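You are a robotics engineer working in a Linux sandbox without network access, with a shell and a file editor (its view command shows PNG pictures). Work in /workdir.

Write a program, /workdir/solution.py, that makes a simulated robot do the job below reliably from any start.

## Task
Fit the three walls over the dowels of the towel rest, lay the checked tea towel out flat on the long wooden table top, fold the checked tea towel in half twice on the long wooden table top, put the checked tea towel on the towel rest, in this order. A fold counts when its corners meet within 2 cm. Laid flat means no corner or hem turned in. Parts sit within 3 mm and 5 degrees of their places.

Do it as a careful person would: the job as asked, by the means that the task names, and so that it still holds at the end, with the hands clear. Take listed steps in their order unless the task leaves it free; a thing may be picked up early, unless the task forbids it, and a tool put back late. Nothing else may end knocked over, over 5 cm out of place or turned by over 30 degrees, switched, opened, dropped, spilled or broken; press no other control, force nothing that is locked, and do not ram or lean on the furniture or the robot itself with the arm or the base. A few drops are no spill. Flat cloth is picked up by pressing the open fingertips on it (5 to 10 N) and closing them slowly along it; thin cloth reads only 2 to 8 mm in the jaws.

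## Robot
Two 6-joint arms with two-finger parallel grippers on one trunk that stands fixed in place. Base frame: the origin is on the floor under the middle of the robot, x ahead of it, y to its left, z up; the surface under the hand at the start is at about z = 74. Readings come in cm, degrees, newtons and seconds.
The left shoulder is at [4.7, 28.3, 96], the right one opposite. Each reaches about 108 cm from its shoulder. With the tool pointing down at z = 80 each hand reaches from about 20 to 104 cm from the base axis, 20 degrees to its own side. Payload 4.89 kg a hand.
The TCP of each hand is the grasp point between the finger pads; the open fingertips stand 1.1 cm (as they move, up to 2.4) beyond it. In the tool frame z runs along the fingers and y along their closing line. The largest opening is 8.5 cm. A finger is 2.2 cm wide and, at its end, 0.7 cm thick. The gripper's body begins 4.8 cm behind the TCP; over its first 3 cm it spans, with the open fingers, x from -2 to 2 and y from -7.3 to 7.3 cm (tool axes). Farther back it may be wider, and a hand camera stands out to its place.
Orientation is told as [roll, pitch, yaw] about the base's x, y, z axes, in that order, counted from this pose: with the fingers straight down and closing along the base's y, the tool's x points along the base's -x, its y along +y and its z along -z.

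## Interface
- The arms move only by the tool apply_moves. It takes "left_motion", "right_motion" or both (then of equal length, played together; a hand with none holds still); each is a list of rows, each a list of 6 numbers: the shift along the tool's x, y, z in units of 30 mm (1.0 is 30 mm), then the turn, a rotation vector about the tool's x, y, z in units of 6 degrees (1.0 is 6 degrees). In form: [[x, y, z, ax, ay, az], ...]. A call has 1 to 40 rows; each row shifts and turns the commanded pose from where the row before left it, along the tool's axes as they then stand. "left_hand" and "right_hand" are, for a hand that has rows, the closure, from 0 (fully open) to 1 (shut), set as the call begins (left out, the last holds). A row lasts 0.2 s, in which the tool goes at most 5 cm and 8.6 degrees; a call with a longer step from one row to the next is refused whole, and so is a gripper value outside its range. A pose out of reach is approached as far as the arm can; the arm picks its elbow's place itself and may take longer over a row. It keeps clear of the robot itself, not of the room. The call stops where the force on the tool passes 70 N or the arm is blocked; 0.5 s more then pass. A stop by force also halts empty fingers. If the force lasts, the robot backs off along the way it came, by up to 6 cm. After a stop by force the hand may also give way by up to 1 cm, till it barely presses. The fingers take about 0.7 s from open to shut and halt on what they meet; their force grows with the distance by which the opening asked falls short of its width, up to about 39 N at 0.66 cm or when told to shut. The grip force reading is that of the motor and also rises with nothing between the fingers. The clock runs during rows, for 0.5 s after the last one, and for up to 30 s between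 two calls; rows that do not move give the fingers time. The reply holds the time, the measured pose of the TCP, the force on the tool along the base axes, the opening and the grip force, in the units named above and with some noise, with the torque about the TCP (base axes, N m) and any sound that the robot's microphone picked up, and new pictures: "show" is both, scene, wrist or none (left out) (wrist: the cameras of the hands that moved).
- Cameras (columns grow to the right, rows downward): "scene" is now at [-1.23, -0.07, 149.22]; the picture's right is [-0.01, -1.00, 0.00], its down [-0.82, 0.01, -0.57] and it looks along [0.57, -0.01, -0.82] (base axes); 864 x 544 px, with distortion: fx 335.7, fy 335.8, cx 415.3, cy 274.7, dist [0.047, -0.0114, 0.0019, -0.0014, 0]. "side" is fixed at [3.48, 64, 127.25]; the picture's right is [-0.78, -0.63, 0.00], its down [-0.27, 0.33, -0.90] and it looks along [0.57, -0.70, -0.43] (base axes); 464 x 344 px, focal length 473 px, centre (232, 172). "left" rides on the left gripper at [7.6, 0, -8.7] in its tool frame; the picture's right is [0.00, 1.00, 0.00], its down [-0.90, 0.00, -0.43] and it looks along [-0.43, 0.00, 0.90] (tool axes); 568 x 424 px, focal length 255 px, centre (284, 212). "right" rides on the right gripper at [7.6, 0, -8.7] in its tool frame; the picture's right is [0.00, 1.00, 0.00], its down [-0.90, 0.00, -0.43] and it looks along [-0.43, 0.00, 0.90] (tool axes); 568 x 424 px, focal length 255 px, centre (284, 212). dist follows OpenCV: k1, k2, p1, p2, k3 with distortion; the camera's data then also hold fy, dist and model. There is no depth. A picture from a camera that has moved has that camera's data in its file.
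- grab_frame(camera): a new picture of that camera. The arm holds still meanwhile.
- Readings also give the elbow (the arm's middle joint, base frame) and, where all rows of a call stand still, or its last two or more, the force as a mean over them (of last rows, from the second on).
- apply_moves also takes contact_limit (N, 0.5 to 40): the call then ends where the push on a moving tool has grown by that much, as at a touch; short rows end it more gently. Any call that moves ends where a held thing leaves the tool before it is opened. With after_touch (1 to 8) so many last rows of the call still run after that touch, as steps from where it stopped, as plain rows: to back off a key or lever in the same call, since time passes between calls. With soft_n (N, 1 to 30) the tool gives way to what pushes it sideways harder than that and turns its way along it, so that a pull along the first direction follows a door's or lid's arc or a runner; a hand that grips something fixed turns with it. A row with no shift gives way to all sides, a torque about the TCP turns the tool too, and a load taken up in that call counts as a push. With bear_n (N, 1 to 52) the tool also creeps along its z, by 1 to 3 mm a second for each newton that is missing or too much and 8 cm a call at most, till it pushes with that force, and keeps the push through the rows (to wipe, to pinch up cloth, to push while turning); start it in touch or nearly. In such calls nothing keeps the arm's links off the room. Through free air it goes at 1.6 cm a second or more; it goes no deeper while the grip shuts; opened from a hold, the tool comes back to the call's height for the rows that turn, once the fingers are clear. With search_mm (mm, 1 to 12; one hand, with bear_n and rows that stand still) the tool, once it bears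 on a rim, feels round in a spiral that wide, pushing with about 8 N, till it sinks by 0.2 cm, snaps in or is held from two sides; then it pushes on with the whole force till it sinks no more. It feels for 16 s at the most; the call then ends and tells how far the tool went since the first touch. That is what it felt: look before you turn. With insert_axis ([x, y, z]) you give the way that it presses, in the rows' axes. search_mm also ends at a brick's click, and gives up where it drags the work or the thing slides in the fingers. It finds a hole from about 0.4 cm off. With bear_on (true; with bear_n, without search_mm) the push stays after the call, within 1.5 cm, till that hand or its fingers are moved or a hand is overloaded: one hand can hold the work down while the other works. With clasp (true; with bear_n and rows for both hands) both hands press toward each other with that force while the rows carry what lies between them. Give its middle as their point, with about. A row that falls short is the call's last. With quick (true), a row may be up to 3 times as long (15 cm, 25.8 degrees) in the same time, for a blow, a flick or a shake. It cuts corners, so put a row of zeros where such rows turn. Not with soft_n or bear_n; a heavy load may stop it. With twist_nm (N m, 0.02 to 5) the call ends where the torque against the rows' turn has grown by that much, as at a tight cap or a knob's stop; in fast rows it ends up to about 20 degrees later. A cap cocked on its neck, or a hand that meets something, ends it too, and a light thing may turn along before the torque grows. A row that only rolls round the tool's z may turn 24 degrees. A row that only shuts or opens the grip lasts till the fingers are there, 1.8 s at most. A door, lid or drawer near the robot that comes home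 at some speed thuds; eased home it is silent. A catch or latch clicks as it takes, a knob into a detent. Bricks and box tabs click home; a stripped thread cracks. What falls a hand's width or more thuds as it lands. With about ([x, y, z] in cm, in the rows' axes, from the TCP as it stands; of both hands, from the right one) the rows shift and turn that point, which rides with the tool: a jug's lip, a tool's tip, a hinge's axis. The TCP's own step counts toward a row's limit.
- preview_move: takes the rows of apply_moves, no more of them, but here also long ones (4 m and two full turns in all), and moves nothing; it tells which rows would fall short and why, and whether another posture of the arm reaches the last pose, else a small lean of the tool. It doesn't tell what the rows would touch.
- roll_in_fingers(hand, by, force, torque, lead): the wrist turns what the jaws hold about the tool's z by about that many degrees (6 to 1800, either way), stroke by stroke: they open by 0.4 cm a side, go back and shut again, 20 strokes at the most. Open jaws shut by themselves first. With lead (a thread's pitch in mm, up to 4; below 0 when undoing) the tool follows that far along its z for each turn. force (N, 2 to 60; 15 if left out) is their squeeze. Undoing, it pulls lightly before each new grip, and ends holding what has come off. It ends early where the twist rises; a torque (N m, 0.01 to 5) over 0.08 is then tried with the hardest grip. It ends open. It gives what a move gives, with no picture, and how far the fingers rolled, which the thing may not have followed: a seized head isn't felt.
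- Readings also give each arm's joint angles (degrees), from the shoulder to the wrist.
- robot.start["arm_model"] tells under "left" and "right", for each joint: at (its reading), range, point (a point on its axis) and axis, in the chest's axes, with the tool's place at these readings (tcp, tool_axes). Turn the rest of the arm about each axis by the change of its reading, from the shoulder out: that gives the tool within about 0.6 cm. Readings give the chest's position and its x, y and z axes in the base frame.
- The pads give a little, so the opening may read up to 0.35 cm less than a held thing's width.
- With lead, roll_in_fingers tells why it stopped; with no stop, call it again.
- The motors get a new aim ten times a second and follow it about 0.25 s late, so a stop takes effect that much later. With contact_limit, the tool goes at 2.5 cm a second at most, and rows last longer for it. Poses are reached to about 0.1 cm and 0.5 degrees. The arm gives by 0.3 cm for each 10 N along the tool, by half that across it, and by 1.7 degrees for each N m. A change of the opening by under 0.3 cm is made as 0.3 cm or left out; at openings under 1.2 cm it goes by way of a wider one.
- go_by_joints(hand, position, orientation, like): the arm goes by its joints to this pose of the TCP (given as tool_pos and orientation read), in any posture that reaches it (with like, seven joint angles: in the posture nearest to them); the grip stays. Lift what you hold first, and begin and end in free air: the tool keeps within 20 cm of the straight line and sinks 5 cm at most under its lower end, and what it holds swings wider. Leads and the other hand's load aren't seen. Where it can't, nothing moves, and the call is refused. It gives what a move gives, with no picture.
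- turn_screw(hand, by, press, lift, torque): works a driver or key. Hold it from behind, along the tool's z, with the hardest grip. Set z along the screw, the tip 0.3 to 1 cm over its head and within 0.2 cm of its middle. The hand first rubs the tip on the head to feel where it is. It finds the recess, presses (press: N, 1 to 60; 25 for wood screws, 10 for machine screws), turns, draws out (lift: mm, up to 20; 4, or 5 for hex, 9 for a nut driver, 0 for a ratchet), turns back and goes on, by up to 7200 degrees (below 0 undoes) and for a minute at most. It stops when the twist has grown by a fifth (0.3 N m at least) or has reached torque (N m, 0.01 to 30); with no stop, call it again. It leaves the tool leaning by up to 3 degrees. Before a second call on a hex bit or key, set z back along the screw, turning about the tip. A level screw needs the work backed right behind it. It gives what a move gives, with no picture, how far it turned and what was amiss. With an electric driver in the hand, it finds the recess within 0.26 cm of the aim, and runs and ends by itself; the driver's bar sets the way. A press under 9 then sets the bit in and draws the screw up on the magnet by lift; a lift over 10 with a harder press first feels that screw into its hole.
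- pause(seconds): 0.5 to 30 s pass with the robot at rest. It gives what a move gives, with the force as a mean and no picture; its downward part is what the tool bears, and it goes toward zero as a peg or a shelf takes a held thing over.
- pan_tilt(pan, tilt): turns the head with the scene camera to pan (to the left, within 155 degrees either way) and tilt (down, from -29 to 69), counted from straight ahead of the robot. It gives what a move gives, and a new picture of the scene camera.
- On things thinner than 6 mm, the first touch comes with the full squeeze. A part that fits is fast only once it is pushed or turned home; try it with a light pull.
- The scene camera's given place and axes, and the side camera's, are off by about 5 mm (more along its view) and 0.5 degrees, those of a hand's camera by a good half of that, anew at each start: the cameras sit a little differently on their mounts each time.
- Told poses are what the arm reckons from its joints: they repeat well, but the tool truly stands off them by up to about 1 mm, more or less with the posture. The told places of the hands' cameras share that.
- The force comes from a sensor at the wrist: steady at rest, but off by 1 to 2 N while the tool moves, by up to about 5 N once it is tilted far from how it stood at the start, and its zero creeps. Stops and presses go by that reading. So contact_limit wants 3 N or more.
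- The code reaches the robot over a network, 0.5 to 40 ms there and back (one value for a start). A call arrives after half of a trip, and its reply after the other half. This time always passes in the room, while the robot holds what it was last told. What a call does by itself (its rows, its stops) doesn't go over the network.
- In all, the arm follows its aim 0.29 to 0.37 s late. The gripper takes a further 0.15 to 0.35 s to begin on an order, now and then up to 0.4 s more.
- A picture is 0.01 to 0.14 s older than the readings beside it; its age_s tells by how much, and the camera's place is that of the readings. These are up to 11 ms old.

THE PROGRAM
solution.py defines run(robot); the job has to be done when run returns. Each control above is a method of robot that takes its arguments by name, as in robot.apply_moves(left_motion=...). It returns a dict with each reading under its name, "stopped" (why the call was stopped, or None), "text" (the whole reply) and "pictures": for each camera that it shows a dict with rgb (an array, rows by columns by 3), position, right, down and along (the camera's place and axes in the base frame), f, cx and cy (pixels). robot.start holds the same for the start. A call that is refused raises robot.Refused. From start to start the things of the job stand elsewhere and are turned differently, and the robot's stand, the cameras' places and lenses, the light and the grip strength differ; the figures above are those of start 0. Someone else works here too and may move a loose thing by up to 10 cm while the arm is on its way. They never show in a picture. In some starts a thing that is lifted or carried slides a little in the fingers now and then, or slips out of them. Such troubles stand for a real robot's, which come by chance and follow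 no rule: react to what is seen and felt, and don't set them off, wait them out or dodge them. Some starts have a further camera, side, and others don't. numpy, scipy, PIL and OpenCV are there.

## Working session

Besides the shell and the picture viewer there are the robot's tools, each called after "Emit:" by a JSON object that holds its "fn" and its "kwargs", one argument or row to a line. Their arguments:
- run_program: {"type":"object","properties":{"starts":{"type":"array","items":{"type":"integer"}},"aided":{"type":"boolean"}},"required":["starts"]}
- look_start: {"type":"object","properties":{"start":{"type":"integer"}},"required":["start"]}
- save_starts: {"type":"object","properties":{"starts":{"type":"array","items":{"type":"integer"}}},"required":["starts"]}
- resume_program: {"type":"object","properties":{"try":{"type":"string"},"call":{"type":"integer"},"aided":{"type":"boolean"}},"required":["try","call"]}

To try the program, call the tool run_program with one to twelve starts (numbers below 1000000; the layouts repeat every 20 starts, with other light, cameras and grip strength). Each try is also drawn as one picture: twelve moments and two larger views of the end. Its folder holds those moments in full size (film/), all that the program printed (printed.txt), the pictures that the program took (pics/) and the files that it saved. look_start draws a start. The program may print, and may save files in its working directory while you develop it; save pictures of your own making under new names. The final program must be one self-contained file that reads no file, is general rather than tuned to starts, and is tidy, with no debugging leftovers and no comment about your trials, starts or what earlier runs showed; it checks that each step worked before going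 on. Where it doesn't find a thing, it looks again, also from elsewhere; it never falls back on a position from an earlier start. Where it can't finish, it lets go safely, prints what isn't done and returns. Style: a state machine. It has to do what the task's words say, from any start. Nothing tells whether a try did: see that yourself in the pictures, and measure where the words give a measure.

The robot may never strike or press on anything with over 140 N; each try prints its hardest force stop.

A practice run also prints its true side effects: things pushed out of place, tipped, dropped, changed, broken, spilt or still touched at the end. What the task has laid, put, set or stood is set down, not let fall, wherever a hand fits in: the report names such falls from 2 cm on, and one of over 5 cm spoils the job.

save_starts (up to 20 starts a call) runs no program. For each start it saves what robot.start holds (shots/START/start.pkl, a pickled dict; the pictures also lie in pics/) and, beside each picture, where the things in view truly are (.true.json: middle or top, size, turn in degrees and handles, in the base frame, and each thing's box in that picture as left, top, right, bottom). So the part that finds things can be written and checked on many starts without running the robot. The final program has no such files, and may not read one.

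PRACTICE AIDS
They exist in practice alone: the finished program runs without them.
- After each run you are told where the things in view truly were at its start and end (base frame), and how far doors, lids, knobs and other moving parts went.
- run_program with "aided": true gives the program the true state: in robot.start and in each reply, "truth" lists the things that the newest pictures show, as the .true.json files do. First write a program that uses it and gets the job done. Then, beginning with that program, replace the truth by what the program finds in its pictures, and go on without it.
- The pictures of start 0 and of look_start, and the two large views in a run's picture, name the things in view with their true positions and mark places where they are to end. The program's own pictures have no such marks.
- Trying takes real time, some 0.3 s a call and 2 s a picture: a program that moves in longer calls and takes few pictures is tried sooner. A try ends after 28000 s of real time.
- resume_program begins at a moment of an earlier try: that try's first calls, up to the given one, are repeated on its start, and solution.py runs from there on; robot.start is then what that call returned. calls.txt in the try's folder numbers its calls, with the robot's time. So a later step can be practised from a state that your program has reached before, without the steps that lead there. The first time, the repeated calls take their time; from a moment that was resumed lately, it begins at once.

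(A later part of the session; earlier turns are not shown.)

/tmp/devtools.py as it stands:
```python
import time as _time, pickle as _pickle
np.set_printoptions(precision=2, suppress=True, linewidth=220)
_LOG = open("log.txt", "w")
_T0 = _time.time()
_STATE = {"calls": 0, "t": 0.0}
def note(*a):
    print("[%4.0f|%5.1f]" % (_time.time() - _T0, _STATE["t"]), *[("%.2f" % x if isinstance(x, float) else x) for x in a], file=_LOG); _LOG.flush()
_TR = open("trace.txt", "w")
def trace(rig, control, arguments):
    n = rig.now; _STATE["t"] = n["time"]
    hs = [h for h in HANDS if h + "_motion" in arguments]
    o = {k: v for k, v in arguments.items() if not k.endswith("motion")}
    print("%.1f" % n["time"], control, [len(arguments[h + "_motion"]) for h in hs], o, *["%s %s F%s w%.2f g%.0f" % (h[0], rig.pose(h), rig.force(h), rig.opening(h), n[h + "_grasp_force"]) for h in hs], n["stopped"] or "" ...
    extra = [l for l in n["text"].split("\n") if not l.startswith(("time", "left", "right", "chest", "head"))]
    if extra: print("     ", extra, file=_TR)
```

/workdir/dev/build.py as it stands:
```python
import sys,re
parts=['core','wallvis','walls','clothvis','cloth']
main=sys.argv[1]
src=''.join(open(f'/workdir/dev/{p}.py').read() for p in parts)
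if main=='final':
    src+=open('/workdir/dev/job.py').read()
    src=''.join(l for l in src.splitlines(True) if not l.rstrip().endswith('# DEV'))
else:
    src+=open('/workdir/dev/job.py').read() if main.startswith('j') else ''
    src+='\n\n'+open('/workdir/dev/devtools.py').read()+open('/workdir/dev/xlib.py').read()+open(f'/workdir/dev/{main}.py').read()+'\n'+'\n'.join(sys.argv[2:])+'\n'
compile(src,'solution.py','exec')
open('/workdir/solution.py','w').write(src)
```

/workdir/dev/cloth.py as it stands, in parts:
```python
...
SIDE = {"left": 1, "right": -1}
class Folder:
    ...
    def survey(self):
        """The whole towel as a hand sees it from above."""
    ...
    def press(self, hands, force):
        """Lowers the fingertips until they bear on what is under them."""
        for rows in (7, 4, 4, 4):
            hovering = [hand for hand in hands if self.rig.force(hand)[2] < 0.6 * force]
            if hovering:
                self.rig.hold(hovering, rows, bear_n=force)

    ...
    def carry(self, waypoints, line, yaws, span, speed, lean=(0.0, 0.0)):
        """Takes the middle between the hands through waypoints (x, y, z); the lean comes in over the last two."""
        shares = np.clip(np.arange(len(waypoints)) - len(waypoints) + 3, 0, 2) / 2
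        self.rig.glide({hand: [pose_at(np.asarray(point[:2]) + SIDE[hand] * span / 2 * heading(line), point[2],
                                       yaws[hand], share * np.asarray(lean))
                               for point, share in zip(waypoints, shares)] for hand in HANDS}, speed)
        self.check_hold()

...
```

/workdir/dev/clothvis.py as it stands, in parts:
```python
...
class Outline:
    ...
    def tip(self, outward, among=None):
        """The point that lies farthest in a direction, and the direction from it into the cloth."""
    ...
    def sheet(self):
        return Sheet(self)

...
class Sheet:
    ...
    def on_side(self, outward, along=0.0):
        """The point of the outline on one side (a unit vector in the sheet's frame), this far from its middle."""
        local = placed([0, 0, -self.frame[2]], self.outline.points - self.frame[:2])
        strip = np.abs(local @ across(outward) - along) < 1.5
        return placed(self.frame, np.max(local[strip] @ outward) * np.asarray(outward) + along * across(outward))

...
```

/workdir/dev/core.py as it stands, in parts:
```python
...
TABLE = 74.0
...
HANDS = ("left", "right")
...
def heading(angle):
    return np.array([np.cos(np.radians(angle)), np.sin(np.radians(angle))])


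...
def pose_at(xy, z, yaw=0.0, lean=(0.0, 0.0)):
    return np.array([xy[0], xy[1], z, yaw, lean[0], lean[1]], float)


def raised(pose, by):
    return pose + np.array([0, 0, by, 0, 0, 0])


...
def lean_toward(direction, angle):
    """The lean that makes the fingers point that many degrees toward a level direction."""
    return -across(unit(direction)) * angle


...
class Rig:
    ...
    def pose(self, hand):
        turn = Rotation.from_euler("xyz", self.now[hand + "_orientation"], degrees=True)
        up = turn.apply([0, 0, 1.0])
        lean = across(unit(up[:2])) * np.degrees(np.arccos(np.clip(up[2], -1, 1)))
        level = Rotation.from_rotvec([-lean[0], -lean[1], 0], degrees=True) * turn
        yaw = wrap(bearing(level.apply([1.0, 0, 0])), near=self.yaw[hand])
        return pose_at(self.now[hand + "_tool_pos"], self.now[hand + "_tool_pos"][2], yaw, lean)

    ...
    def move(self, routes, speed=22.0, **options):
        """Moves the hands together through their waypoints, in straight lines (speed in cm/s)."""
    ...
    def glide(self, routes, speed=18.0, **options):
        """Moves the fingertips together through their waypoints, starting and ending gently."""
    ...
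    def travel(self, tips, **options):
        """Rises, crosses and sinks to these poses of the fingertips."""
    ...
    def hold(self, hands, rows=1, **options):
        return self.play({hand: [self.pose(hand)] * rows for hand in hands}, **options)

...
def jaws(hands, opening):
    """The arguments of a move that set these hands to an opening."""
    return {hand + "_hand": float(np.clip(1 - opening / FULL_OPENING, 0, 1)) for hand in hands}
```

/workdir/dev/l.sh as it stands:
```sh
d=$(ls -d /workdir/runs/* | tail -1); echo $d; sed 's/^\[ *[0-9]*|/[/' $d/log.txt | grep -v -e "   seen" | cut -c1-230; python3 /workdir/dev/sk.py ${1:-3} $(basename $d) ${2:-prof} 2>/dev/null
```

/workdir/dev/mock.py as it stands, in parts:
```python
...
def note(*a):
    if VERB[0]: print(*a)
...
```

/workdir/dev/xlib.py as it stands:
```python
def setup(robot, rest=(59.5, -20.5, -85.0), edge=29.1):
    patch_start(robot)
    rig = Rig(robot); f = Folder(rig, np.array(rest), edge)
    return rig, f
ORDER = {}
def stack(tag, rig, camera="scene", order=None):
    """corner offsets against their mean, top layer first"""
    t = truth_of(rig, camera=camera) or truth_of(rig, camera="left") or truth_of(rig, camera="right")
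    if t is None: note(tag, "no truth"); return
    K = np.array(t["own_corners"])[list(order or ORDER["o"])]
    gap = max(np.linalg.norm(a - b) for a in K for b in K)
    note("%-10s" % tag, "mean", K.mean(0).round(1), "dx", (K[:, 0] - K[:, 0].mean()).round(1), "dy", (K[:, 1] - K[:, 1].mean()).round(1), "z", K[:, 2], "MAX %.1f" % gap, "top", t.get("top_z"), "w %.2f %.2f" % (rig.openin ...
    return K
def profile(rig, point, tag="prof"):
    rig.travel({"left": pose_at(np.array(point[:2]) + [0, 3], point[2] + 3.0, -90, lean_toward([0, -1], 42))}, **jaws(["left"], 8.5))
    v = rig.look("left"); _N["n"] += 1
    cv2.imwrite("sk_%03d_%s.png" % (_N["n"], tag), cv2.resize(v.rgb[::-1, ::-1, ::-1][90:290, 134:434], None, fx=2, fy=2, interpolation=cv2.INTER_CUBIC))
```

View /workdir/v/a.png

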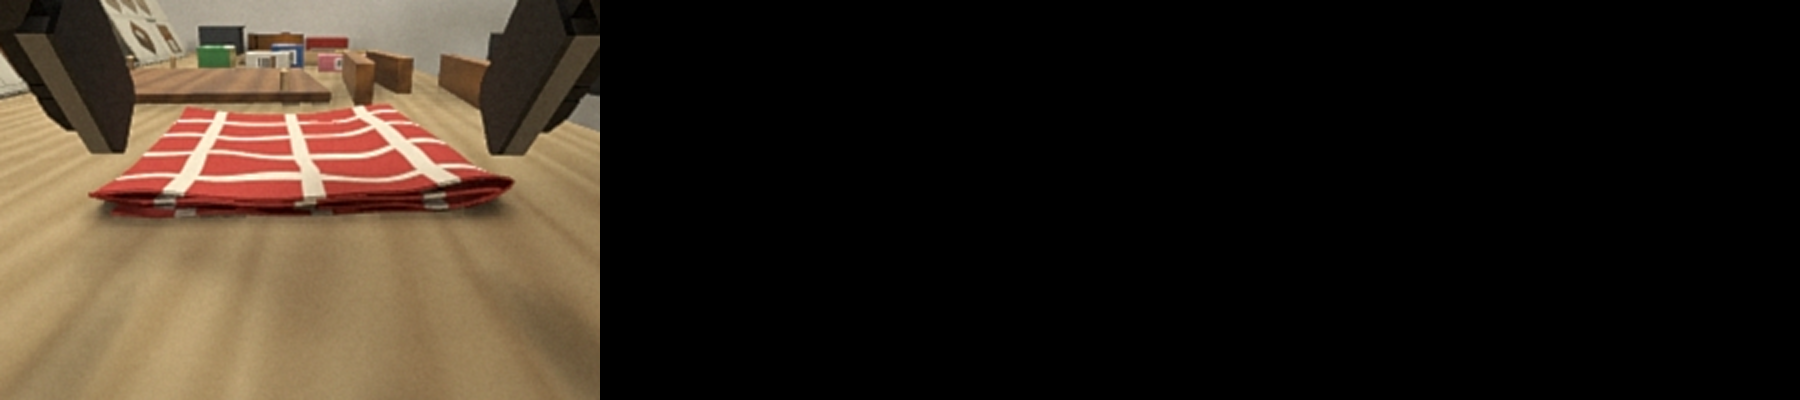

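```bash
cd /workdir
tail -3 runs/035_start20/calls.txt; cat > dev/x2.py <<'E'
def run(robot):
    rig, f = setup(robot); ORDER["o"] = (1, 0, 3, 2)
    rig.glide({"left": raised(rig.tip("left"), 10)})
    f.last_seen = np.array([49.6, 13]); sheet = f.survey().sheet(); note(sheet.size, sheet.frame)
    turn, reach = sheet.frame[2], sheet.size[1] / 2 - 2.5
    tips = {hand: pose_at(sheet.on_side([-1, 0], -SIDE[hand] * reach) + MID * heading(turn), TABLE + 0.5, turn - 90 * SIDE[hand]) for hand in HANDS}
    rig.travel({hand: raised(tip, 1) for hand, tip in tips.items()}, **jaws(HANDS, OPEN))
    f.press(HANDS, FORCE); stack("pressed", rig)
    prev = OPEN
    for w in STEPS:
        if SHIFT: rig.move({h: rig.pose(h) + np.r_[SHIFT * (prev - max(w, 0.5)) / 2 * heading(turn), 0, 0, 0, 0] for h in HANDS}, 1.5, bear_n=FORCE, **jaws(HANDS, w))
        else: rig.hold(HANDS, bear_n=FORCE, **jaws(HANDS, w))
        prev = w; stack("closed", rig)
    rig.move({h: raised(rig.pose(h), 2) for h in HANDS}, 8.0, **jaws(HANDS, 0))
    span, drop = f.span(), 13.0
    start = (rig.tip("left") + rig.tip("right"))[:2] / 2
    yaws = {hand: tip[3] for hand, tip in tips.items()}
    f.carry([np.append(start + along * heading(turn), TABLE + height) for along, height in ((4, 10), (11, 15), (12, 18))], turn + 90, yaws, span, 9.0)
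    rig.hold(HANDS, 3); stack("hang", rig)
    direction = -heading(turn); end = start + 12 * heading(turn) + 21 * direction
    P = lambda back, h: np.append(end - back * direction, TABLE + h)
    f.carry([P(21, 14), P(13, 9), P(6, 2.5), P(4, LOW)], turn + 90, yaws, span, 9.0, lean_toward(-direction, LEAN)); stack("laid", rig)
    f.carry([P(0, LOW)], turn + 90, yaws, span, 5.0, lean_toward(-direction, LEAN)); stack("drag2", rig)
    rig.hold(HANDS, **jaws(HANDS, 1.5))
    rig.glide({hand: [raised(rig.tip(hand) + np.r_[direction, 0, 0, 0, 0], by) for by in (2.5, 10)] for hand in HANDS}, 10.0)
    K = stack("free", rig)
    rig.travel({"right": pose_at((50, -20), TABLE + 20, 90)})
    profile(rig, [K[0, 0] - 7, K[0, 1], TABLE])
MID, OPEN, FORCE, STEPS, SHIFT, LEAN, LOW = 1.0, 4.6, 7.0, (2.3, 0), 0, 22, 0.8
E
python3 dev/build.py x2
```

```text
208 465.2 s grab_frame
209 468.5 s apply_moves
210 468.6 s grab_frame
```

```bash
cd /workdir; ls; ls dev; wc -l dev/*.py
```

```text
dev
old
pics
runs
shots
solution.py
start0
v
build.py
cloth.py
clothvis.py
core.py
devtools.py
k1.py
l.sh
last.py
lg.py
mk.sh
mock.py
mont.py
off.py
sk.py
w1.py
walls.py
wallvis.py
wr.py
x1.py
x2.py
xlib.py
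   12 dev/build.py
  381 dev/cloth.py
  101 dev/clothvis.py
  320 dev/core.py
   69 dev/devtools.py
   46 dev/k1.py
    9 dev/last.py
   16 dev/lg.py
   72 dev/mock.py
   20 dev/mont.py
    7 dev/off.py
   11 dev/sk.py
   12 dev/w1.py
  182 dev/walls.py
  183 dev/wallvis.py
    9 dev/wr.py
   22 dev/x1.py
   29 dev/x2.py
   17 dev/xlib.py
 1518 total
```

```bash
cd /workdir; cat dev/core.py
```

```text
"""Fit the walls of the towel rest, lay the tea towel out, fold it twice and put it on the rest.

Lengths are in cm and angles in degrees, in the base frame. A hand's pose is
[x, y, z, yaw, lean_x, lean_y]: the tool points down, is turned by yaw about the vertical and is
then leant by the horizontal rotation vector (lean_x, lean_y).
"""
import itertools

import cv2
import numpy as np
from scipy import ndimage
from scipy.optimize import least_squares
from scipy.spatial.transform import Rotation

TABLE = 74.0
TRAVEL_LEVEL = TABLE + 20.0
HANDS = ("left", "right")
TOOL_DOWN = np.diag([-1.0, 1.0, -1.0])
CAMERA_IN_TOOL = np.array([7.6, 0.0, -8.7])
FULL_OPENING = 8.5
FINGERTIP = 2.4
ABOVE_FINGERS = 243


class Setback(Exception):
    """A step did not go as planned; the state machine looks again and decides anew."""


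# ---------------------------------------------------------------- geometry

def heading(angle):
    return np.array([np.cos(np.radians(angle)), np.sin(np.radians(angle))])


def bearing(vector):
    return float(np.degrees(np.arctan2(vector[1], vector[0])))


def unit(vector):
    return np.asarray(vector, float) / max(np.linalg.norm(vector), 1e-9)


def across(vector):
    return np.array([-vector[1], vector[0]], float)


def wrap(angle, period=360.0, near=0.0):
    return (angle - near + period / 2) % period - period / 2 + near


def placed(frame, local):
    """Points given in a frame (x, y, turn) on the table, in the base frame."""
    axis = heading(frame[2])
    return np.asarray(frame[:2]) + np.asarray(local, float) @ np.array([axis, across(axis)])


def pose_at(xy, z, yaw=0.0, lean=(0.0, 0.0)):
    return np.array([xy[0], xy[1], z, yaw, lean[0], lean[1]], float)


def raised(pose, by):
    return pose + np.array([0, 0, by, 0, 0, 0])


def tool_axes(pose):
    turn = Rotation.from_rotvec([pose[4], pose[5], 0], degrees=True) * Rotation.from_euler("z", pose[3], degrees=True)
    return turn.as_matrix() @ TOOL_DOWN


def lean_toward(direction, angle):
    """The lean that makes the fingers point that many degrees toward a level direction."""
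    return -across(unit(direction)) * angle


# ---------------------------------------------------------------- pictures

class View:
    """A picture with its camera; fix is a correction (turn in degrees, shift) in the camera's axes."""

    def __init__(self, picture, fix=np.zeros(6), rows=None):
        self.picture = picture
        self.rgb = np.ascontiguousarray(picture["rgb"][:rows])
        told = np.array([picture["right"], picture["down"], picture["along"]], float).T
        self.axes = told @ Rotation.from_rotvec(fix[:3], degrees=True).as_matrix()
        self.eye = np.asarray(picture["position"], float) + told @ fix[3:]
        self.focal = np.array([picture["f"], picture.get("fy", picture["f"])], float)
        self.middle = np.array([picture["cx"], picture["cy"]], float) - 0.5
        self.dist = np.array(picture.get("dist", np.zeros(5)), float)

    def project(self, points):
        seen = (np.asarray(points, float) - self.eye) @ self.axes
        x, y = np.moveaxis(seen[..., :2] / np.maximum(seen[..., 2:], 1e-3), -1, 0)
        if self.dist.any():
            k1, k2, p1, p2, k3 = self.dist
            r2 = np.minimum(x * x + y * y, 3.0)
            gain = 1 + r2 * (k1 + r2 * (k2 + r2 * k3))
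            x, y = (x * gain + 2 * p1 * x * y + p2 * (r2 + 2 * x * x),
                    y * gain + 2 * p2 * x * y + p1 * (r2 + 2 * y * y))
        return np.stack([x, y], -1) * self.focal + self.middle

    def rays(self, pixels):
        flat = (np.asarray(pixels, float).reshape(-1, 1, 2) - self.middle) / self.focal
        flat = cv2.undistortPoints(flat, np.eye(3), self.dist)[:, 0]
        return np.c_[flat, np.ones(len(flat))] @ self.axes.T

    def on_level(self, pixels, z):
        rays = self.rays(pixels)
        return (self.eye + rays * ((z - self.eye[2]) / rays[:, 2:]))[:, :2]


class Plan:
    """What a view shows on the level z, drawn from above: columns run along x, rows along y."""

    def __init__(self, view, middle, size, step, z):
        self.view, self.step, self.z = view, step, z
        count = np.round(np.broadcast_to(size, 2) / step).astype(int)
        self.origin = np.asarray(middle[:2], float) - (count - 1) * step / 2
        x, y = np.meshgrid(*(self.origin[i] + step * np.arange(count[i]) for i in range(2)))
        self.pixels = view.project(np.dstack([x, y, np.full_like(x, z)])).astype(np.float32)
        self.rgb = self.draw(view.rgb.astype(np.float32))
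        self.seen = self.draw(np.ones(view.rgb.shape[:2], np.float32)) > 0.99

    def draw(self, image):
        return cv2.remap(image, self.pixels[..., 0], self.pixels[..., 1], cv2.INTER_LINEAR)

    def place(self, cells):
        return self.origin + self.step * np.asarray(cells, float)

    def cell(self, points):
        return (np.asarray(points, float) - self.origin) / self.step

    def sample(self, image, points):
        cells = self.cell(points)
        return ndimage.map_coordinates(image.astype(np.float32), [cells[..., 1], cells[..., 0]], order=1)

    def disc(self, diameter):
        width = int(diameter / self.step) // 2 * 2 + 1
        return cv2.getStructuringElement(cv2.MORPH_ELLIPSE, (width, width))

    def opened(self, mask, diameter):
        return cv2.morphologyEx(mask.astype(np.uint8), cv2.MORPH_OPEN, self.disc(diameter)) > 0

    def closed(self, mask, diameter):
        return cv2.morphologyEx(mask.astype(np.uint8), cv2.MORPH_CLOSE, self.disc(diameter)) > 0


def tints(rgb, blur=1.0):
    """Redness, yellowness and brightness; the first two do not change in a shadow."""
    logs = np.log(cv2.GaussianBlur(rgb.astype(np.float32), (0, 0), blur) + 4.0)
    return logs[..., 0] - logs[..., 1], logs[..., 1] - logs[..., 2], logs.mean(-1)


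def table_tints(plan):
    """The tints of the bare table top, as the commonest warm and pale colour in a plan."""
    red, yellow, bright = tints(plan.rgb)
    warm = plan.seen & (yellow > 0.13) & (red < 0.3) & (bright > 4.3)
    if warm.sum() < 50:
        return 0.17, 0.3, 5.0
    return tuple(float(np.median(t[warm])) for t in (red, yellow, bright))


# ---------------------------------------------------------------- the robot

class Rig:
    """The two arms and the cameras, moved by poses in the base frame."""

    def __init__(self, robot):
        self.robot = robot
        self.now = robot.start
        self.yaw = {hand: 0.0 for hand in HANDS}
        self.fix = {camera: np.zeros(6) for camera in HANDS + ("scene",)}
        chest = np.array(robot.start["chest position"], float)
        self.base = {hand: chest + robot.start["arm_model"][hand]["point"][0] for hand in HANDS}

    def pose(self, hand):
        turn = Rotation.from_euler("xyz", self.now[hand + "_orientation"], degrees=True)
        up = turn.apply([0, 0, 1.0])
        lean = across(unit(up[:2])) * np.degrees(np.arccos(np.clip(up[2], -1, 1)))
        level = Rotation.from_rotvec([-lean[0], -lean[1], 0], degrees=True) * turn
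        yaw = wrap(bearing(level.apply([1.0, 0, 0])), near=self.yaw[hand])
        return pose_at(self.now[hand + "_tool_pos"], self.now[hand + "_tool_pos"][2], yaw, lean)

    def opening(self, hand):
        return self.now[hand + "_grip_width"]

    def force(self, hand):
        return np.array(self.now[hand + "_ft_force"], float)

    def azimuth(self, hand, point):
        """The direction of the arm's plane when its wrist is over a point."""
        offset = np.asarray(point[:2]) - self.base[hand][:2]
        side = 1 if hand == "left" else -1
        return bearing(offset) + side * np.degrees(np.arcsin(min(13.4 / np.linalg.norm(offset), 1.0)))

    def slack(self, hand, pose):
        """How far a pose lies inside the arm's reach; below zero it is out of reach."""
        fingers = tool_axes(pose)[:, 2]
        wrist = pose[:3] - 24.2 * fingers
        azimuth = self.azimuth(hand, wrist)
        outward = np.append(heading(azimuth), 0)
        last_link = unit(np.cross(fingers, np.append(across(outward), 0)))
        span = wrist - 10.0 * last_link - self.base[hand]
        stretch = np.hypot(span @ outward, span[2])
        return 80.5 - stretch

    def tip(self, hand):
        """The hand's pose, told for the point where its shut fingertips meet."""
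        pose = self.pose(hand)
        return pose + np.append(FINGERTIP * tool_axes(pose)[:, 2], np.zeros(3))

    def behind_tip(self, hand, tip):
        """The hand's pose for a pose of its fingertips, leant outward as far as its reach demands."""
        azimuth = self.azimuth(hand, tip)
        for angle in range(0, 60, 2):
            pose = pose_at(tip, tip[2], np.clip(tip[3], azimuth - 155, azimuth + 155),
                           tip[4:] + lean_toward(heading(azimuth), angle))
            pose[:3] -= FINGERTIP * tool_axes(pose)[:, 2]
            if self.slack(hand, pose) >= 0:
                break
        return pose

    def call(self, control, **arguments):
        try:
            self.now = getattr(self.robot, control)(**arguments)
        except self.robot.Refused as refusal:
            raise Setback(f"a move was refused: {refusal}") from refusal
        for hand in HANDS:
            self.yaw[hand] = self.pose(hand)[3]
        trace(self, control, arguments)  # DEV
        return self.now

    def play(self, paths, **options):
        """Runs each hand through its poses, one a row, from where it stands."""
        length = len(next(iter(paths.values())))
        rows = {}
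        for hand, path in paths.items():
            poses = [self.pose(hand)] + list(path)
            axes = [tool_axes(pose) for pose in poses]
            rows[hand] = [np.r_[axes[i].T @ (poses[i + 1] - poses[i])[:3] / 3.0,
                                Rotation.from_matrix(axes[i].T @ axes[i + 1]).as_rotvec(degrees=True) / 6.0].tolist()
                          for i in range(length)]
        for first in range(0, length, 40):
            for hand in paths:
                self.yaw[hand] = paths[hand][min(first + 40, length) - 1][3]
            self.call("apply_moves", **{hand + "_motion": rows[hand][first:first + 40] for hand in paths}, **options)
            if self.now["stopped"]:
                break
        return self.now["stopped"]

    def move(self, routes, speed=22.0, **options):
        """Moves the hands together through their waypoints, in straight lines (speed in cm/s)."""
        routes = {hand: np.vstack([self.pose(hand), np.atleast_2d(route)]) for hand, route in routes.items()}
        paths = {hand: [] for hand in routes}
        for leg, pace in enumerate(np.broadcast_to(speed, len(next(iter(routes.values()))) - 1)):
            steps = {hand: route[leg + 1] - route[leg] for hand, route in routes.items()}
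            count = int(np.ceil(max(max(np.linalg.norm(step[:3]) / (0.2 * pace), np.linalg.norm(step[3:]) / 8.0, 1)
                                    for step in steps.values())))
            for hand, step in steps.items():
                paths[hand] += [routes[hand][leg] + step * (i + 1) / count for i in range(count)]
        return self.play(paths, **options)

    def go(self, routes, speed=22.0, **options):
        """A move through free air, which has to arrive."""
        self.move(routes, speed, **options)
        self.check_arrival(routes)

    def glide(self, routes, speed=18.0, **options):
        """Moves the fingertips together through their waypoints, starting and ending gently."""
        routes = {hand: np.vstack([self.tip(hand), np.atleast_2d(route)]) for hand, route in routes.items()}
        legs = np.array([np.diff(route, axis=0) for route in routes.values()])
        times = np.r_[0, np.cumsum(np.maximum(np.linalg.norm(legs[..., :3], axis=-1) / speed,
                                              np.linalg.norm(legs[..., 3:], axis=-1) / 36.0).max(0) + 1e-3)]
        count, excess = int(times[-1] / 0.2) + 3, np.inf
        while excess > 1 and count < 400:
            pace = np.minimum(np.minimum(np.arange(count), np.arange(count)[::-1]) + 1, 3)
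            moments = times[-1] * np.cumsum(pace) / pace.sum()
            paths = {hand: [self.behind_tip(hand, tip) for tip in
                            np.transpose([np.interp(moments, times, column) for column in route.T])]
                     for hand, route in routes.items()}
            steps = np.array([np.diff([self.pose(hand)] + path, axis=0) for hand, path in paths.items()])
            excess = max(np.linalg.norm(steps[..., :3], axis=-1).max() / 4.8,
                         np.linalg.norm(steps[..., 3:], axis=-1).max() / 8.3)
            count = int(count * excess) + 1
        self.play(paths, **options)
        self.check_arrival(paths)

    def travel(self, tips, **options):
        """Rises, crosses and sinks to these poses of the fingertips."""
        routes = {}
        for hand, tip in tips.items():
            here = self.tip(hand)
            level = max(tip[2], min(here[2], TRAVEL_LEVEL))
            routes[hand] = [raised(here, max(min(level, TRAVEL_LEVEL) - here[2], 0)), raised(tip, level - tip[2]), tip]
        self.glide(routes, 22.0, **options)

    def check_arrival(self, routes):
        for hand, route in routes.items():
            miss = self.pose(hand) - np.atleast_2d(route)[-1]
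            if self.now["stopped"] or np.linalg.norm(miss[:3]) > 1.5 or np.linalg.norm(miss[3:]) > 5:
                note("   short", hand, self.pose(hand), np.atleast_2d(route)[-1], self.now["text"][-300:])  # DEV
                raise Setback(f"the {hand} hand did not get where it was sent")

    def settle(self, hand, pose):
        """Takes up what a move has left of the way."""
        for _ in range(4):
            miss = self.pose(hand) - pose
            if np.linalg.norm(miss[:3]) < 0.03 and np.abs(miss[3:]).max() < 0.12:
                break
            self.move({hand: pose}, speed=5.0)

    def hold(self, hands, rows=1, **options):
        return self.play({hand: [self.pose(hand)] * rows for hand in hands}, **options)

    def look(self, camera, rows=None):
        return View(self.robot.grab_frame(camera=camera)["pictures"][camera], self.fix[camera], rows)


def jaws(hands, opening):
    """The arguments of a move that set these hands to an opening."""
    return {hand + "_hand": float(np.clip(1 - opening / FULL_OPENING, 0, 1)) for hand in hands}
```

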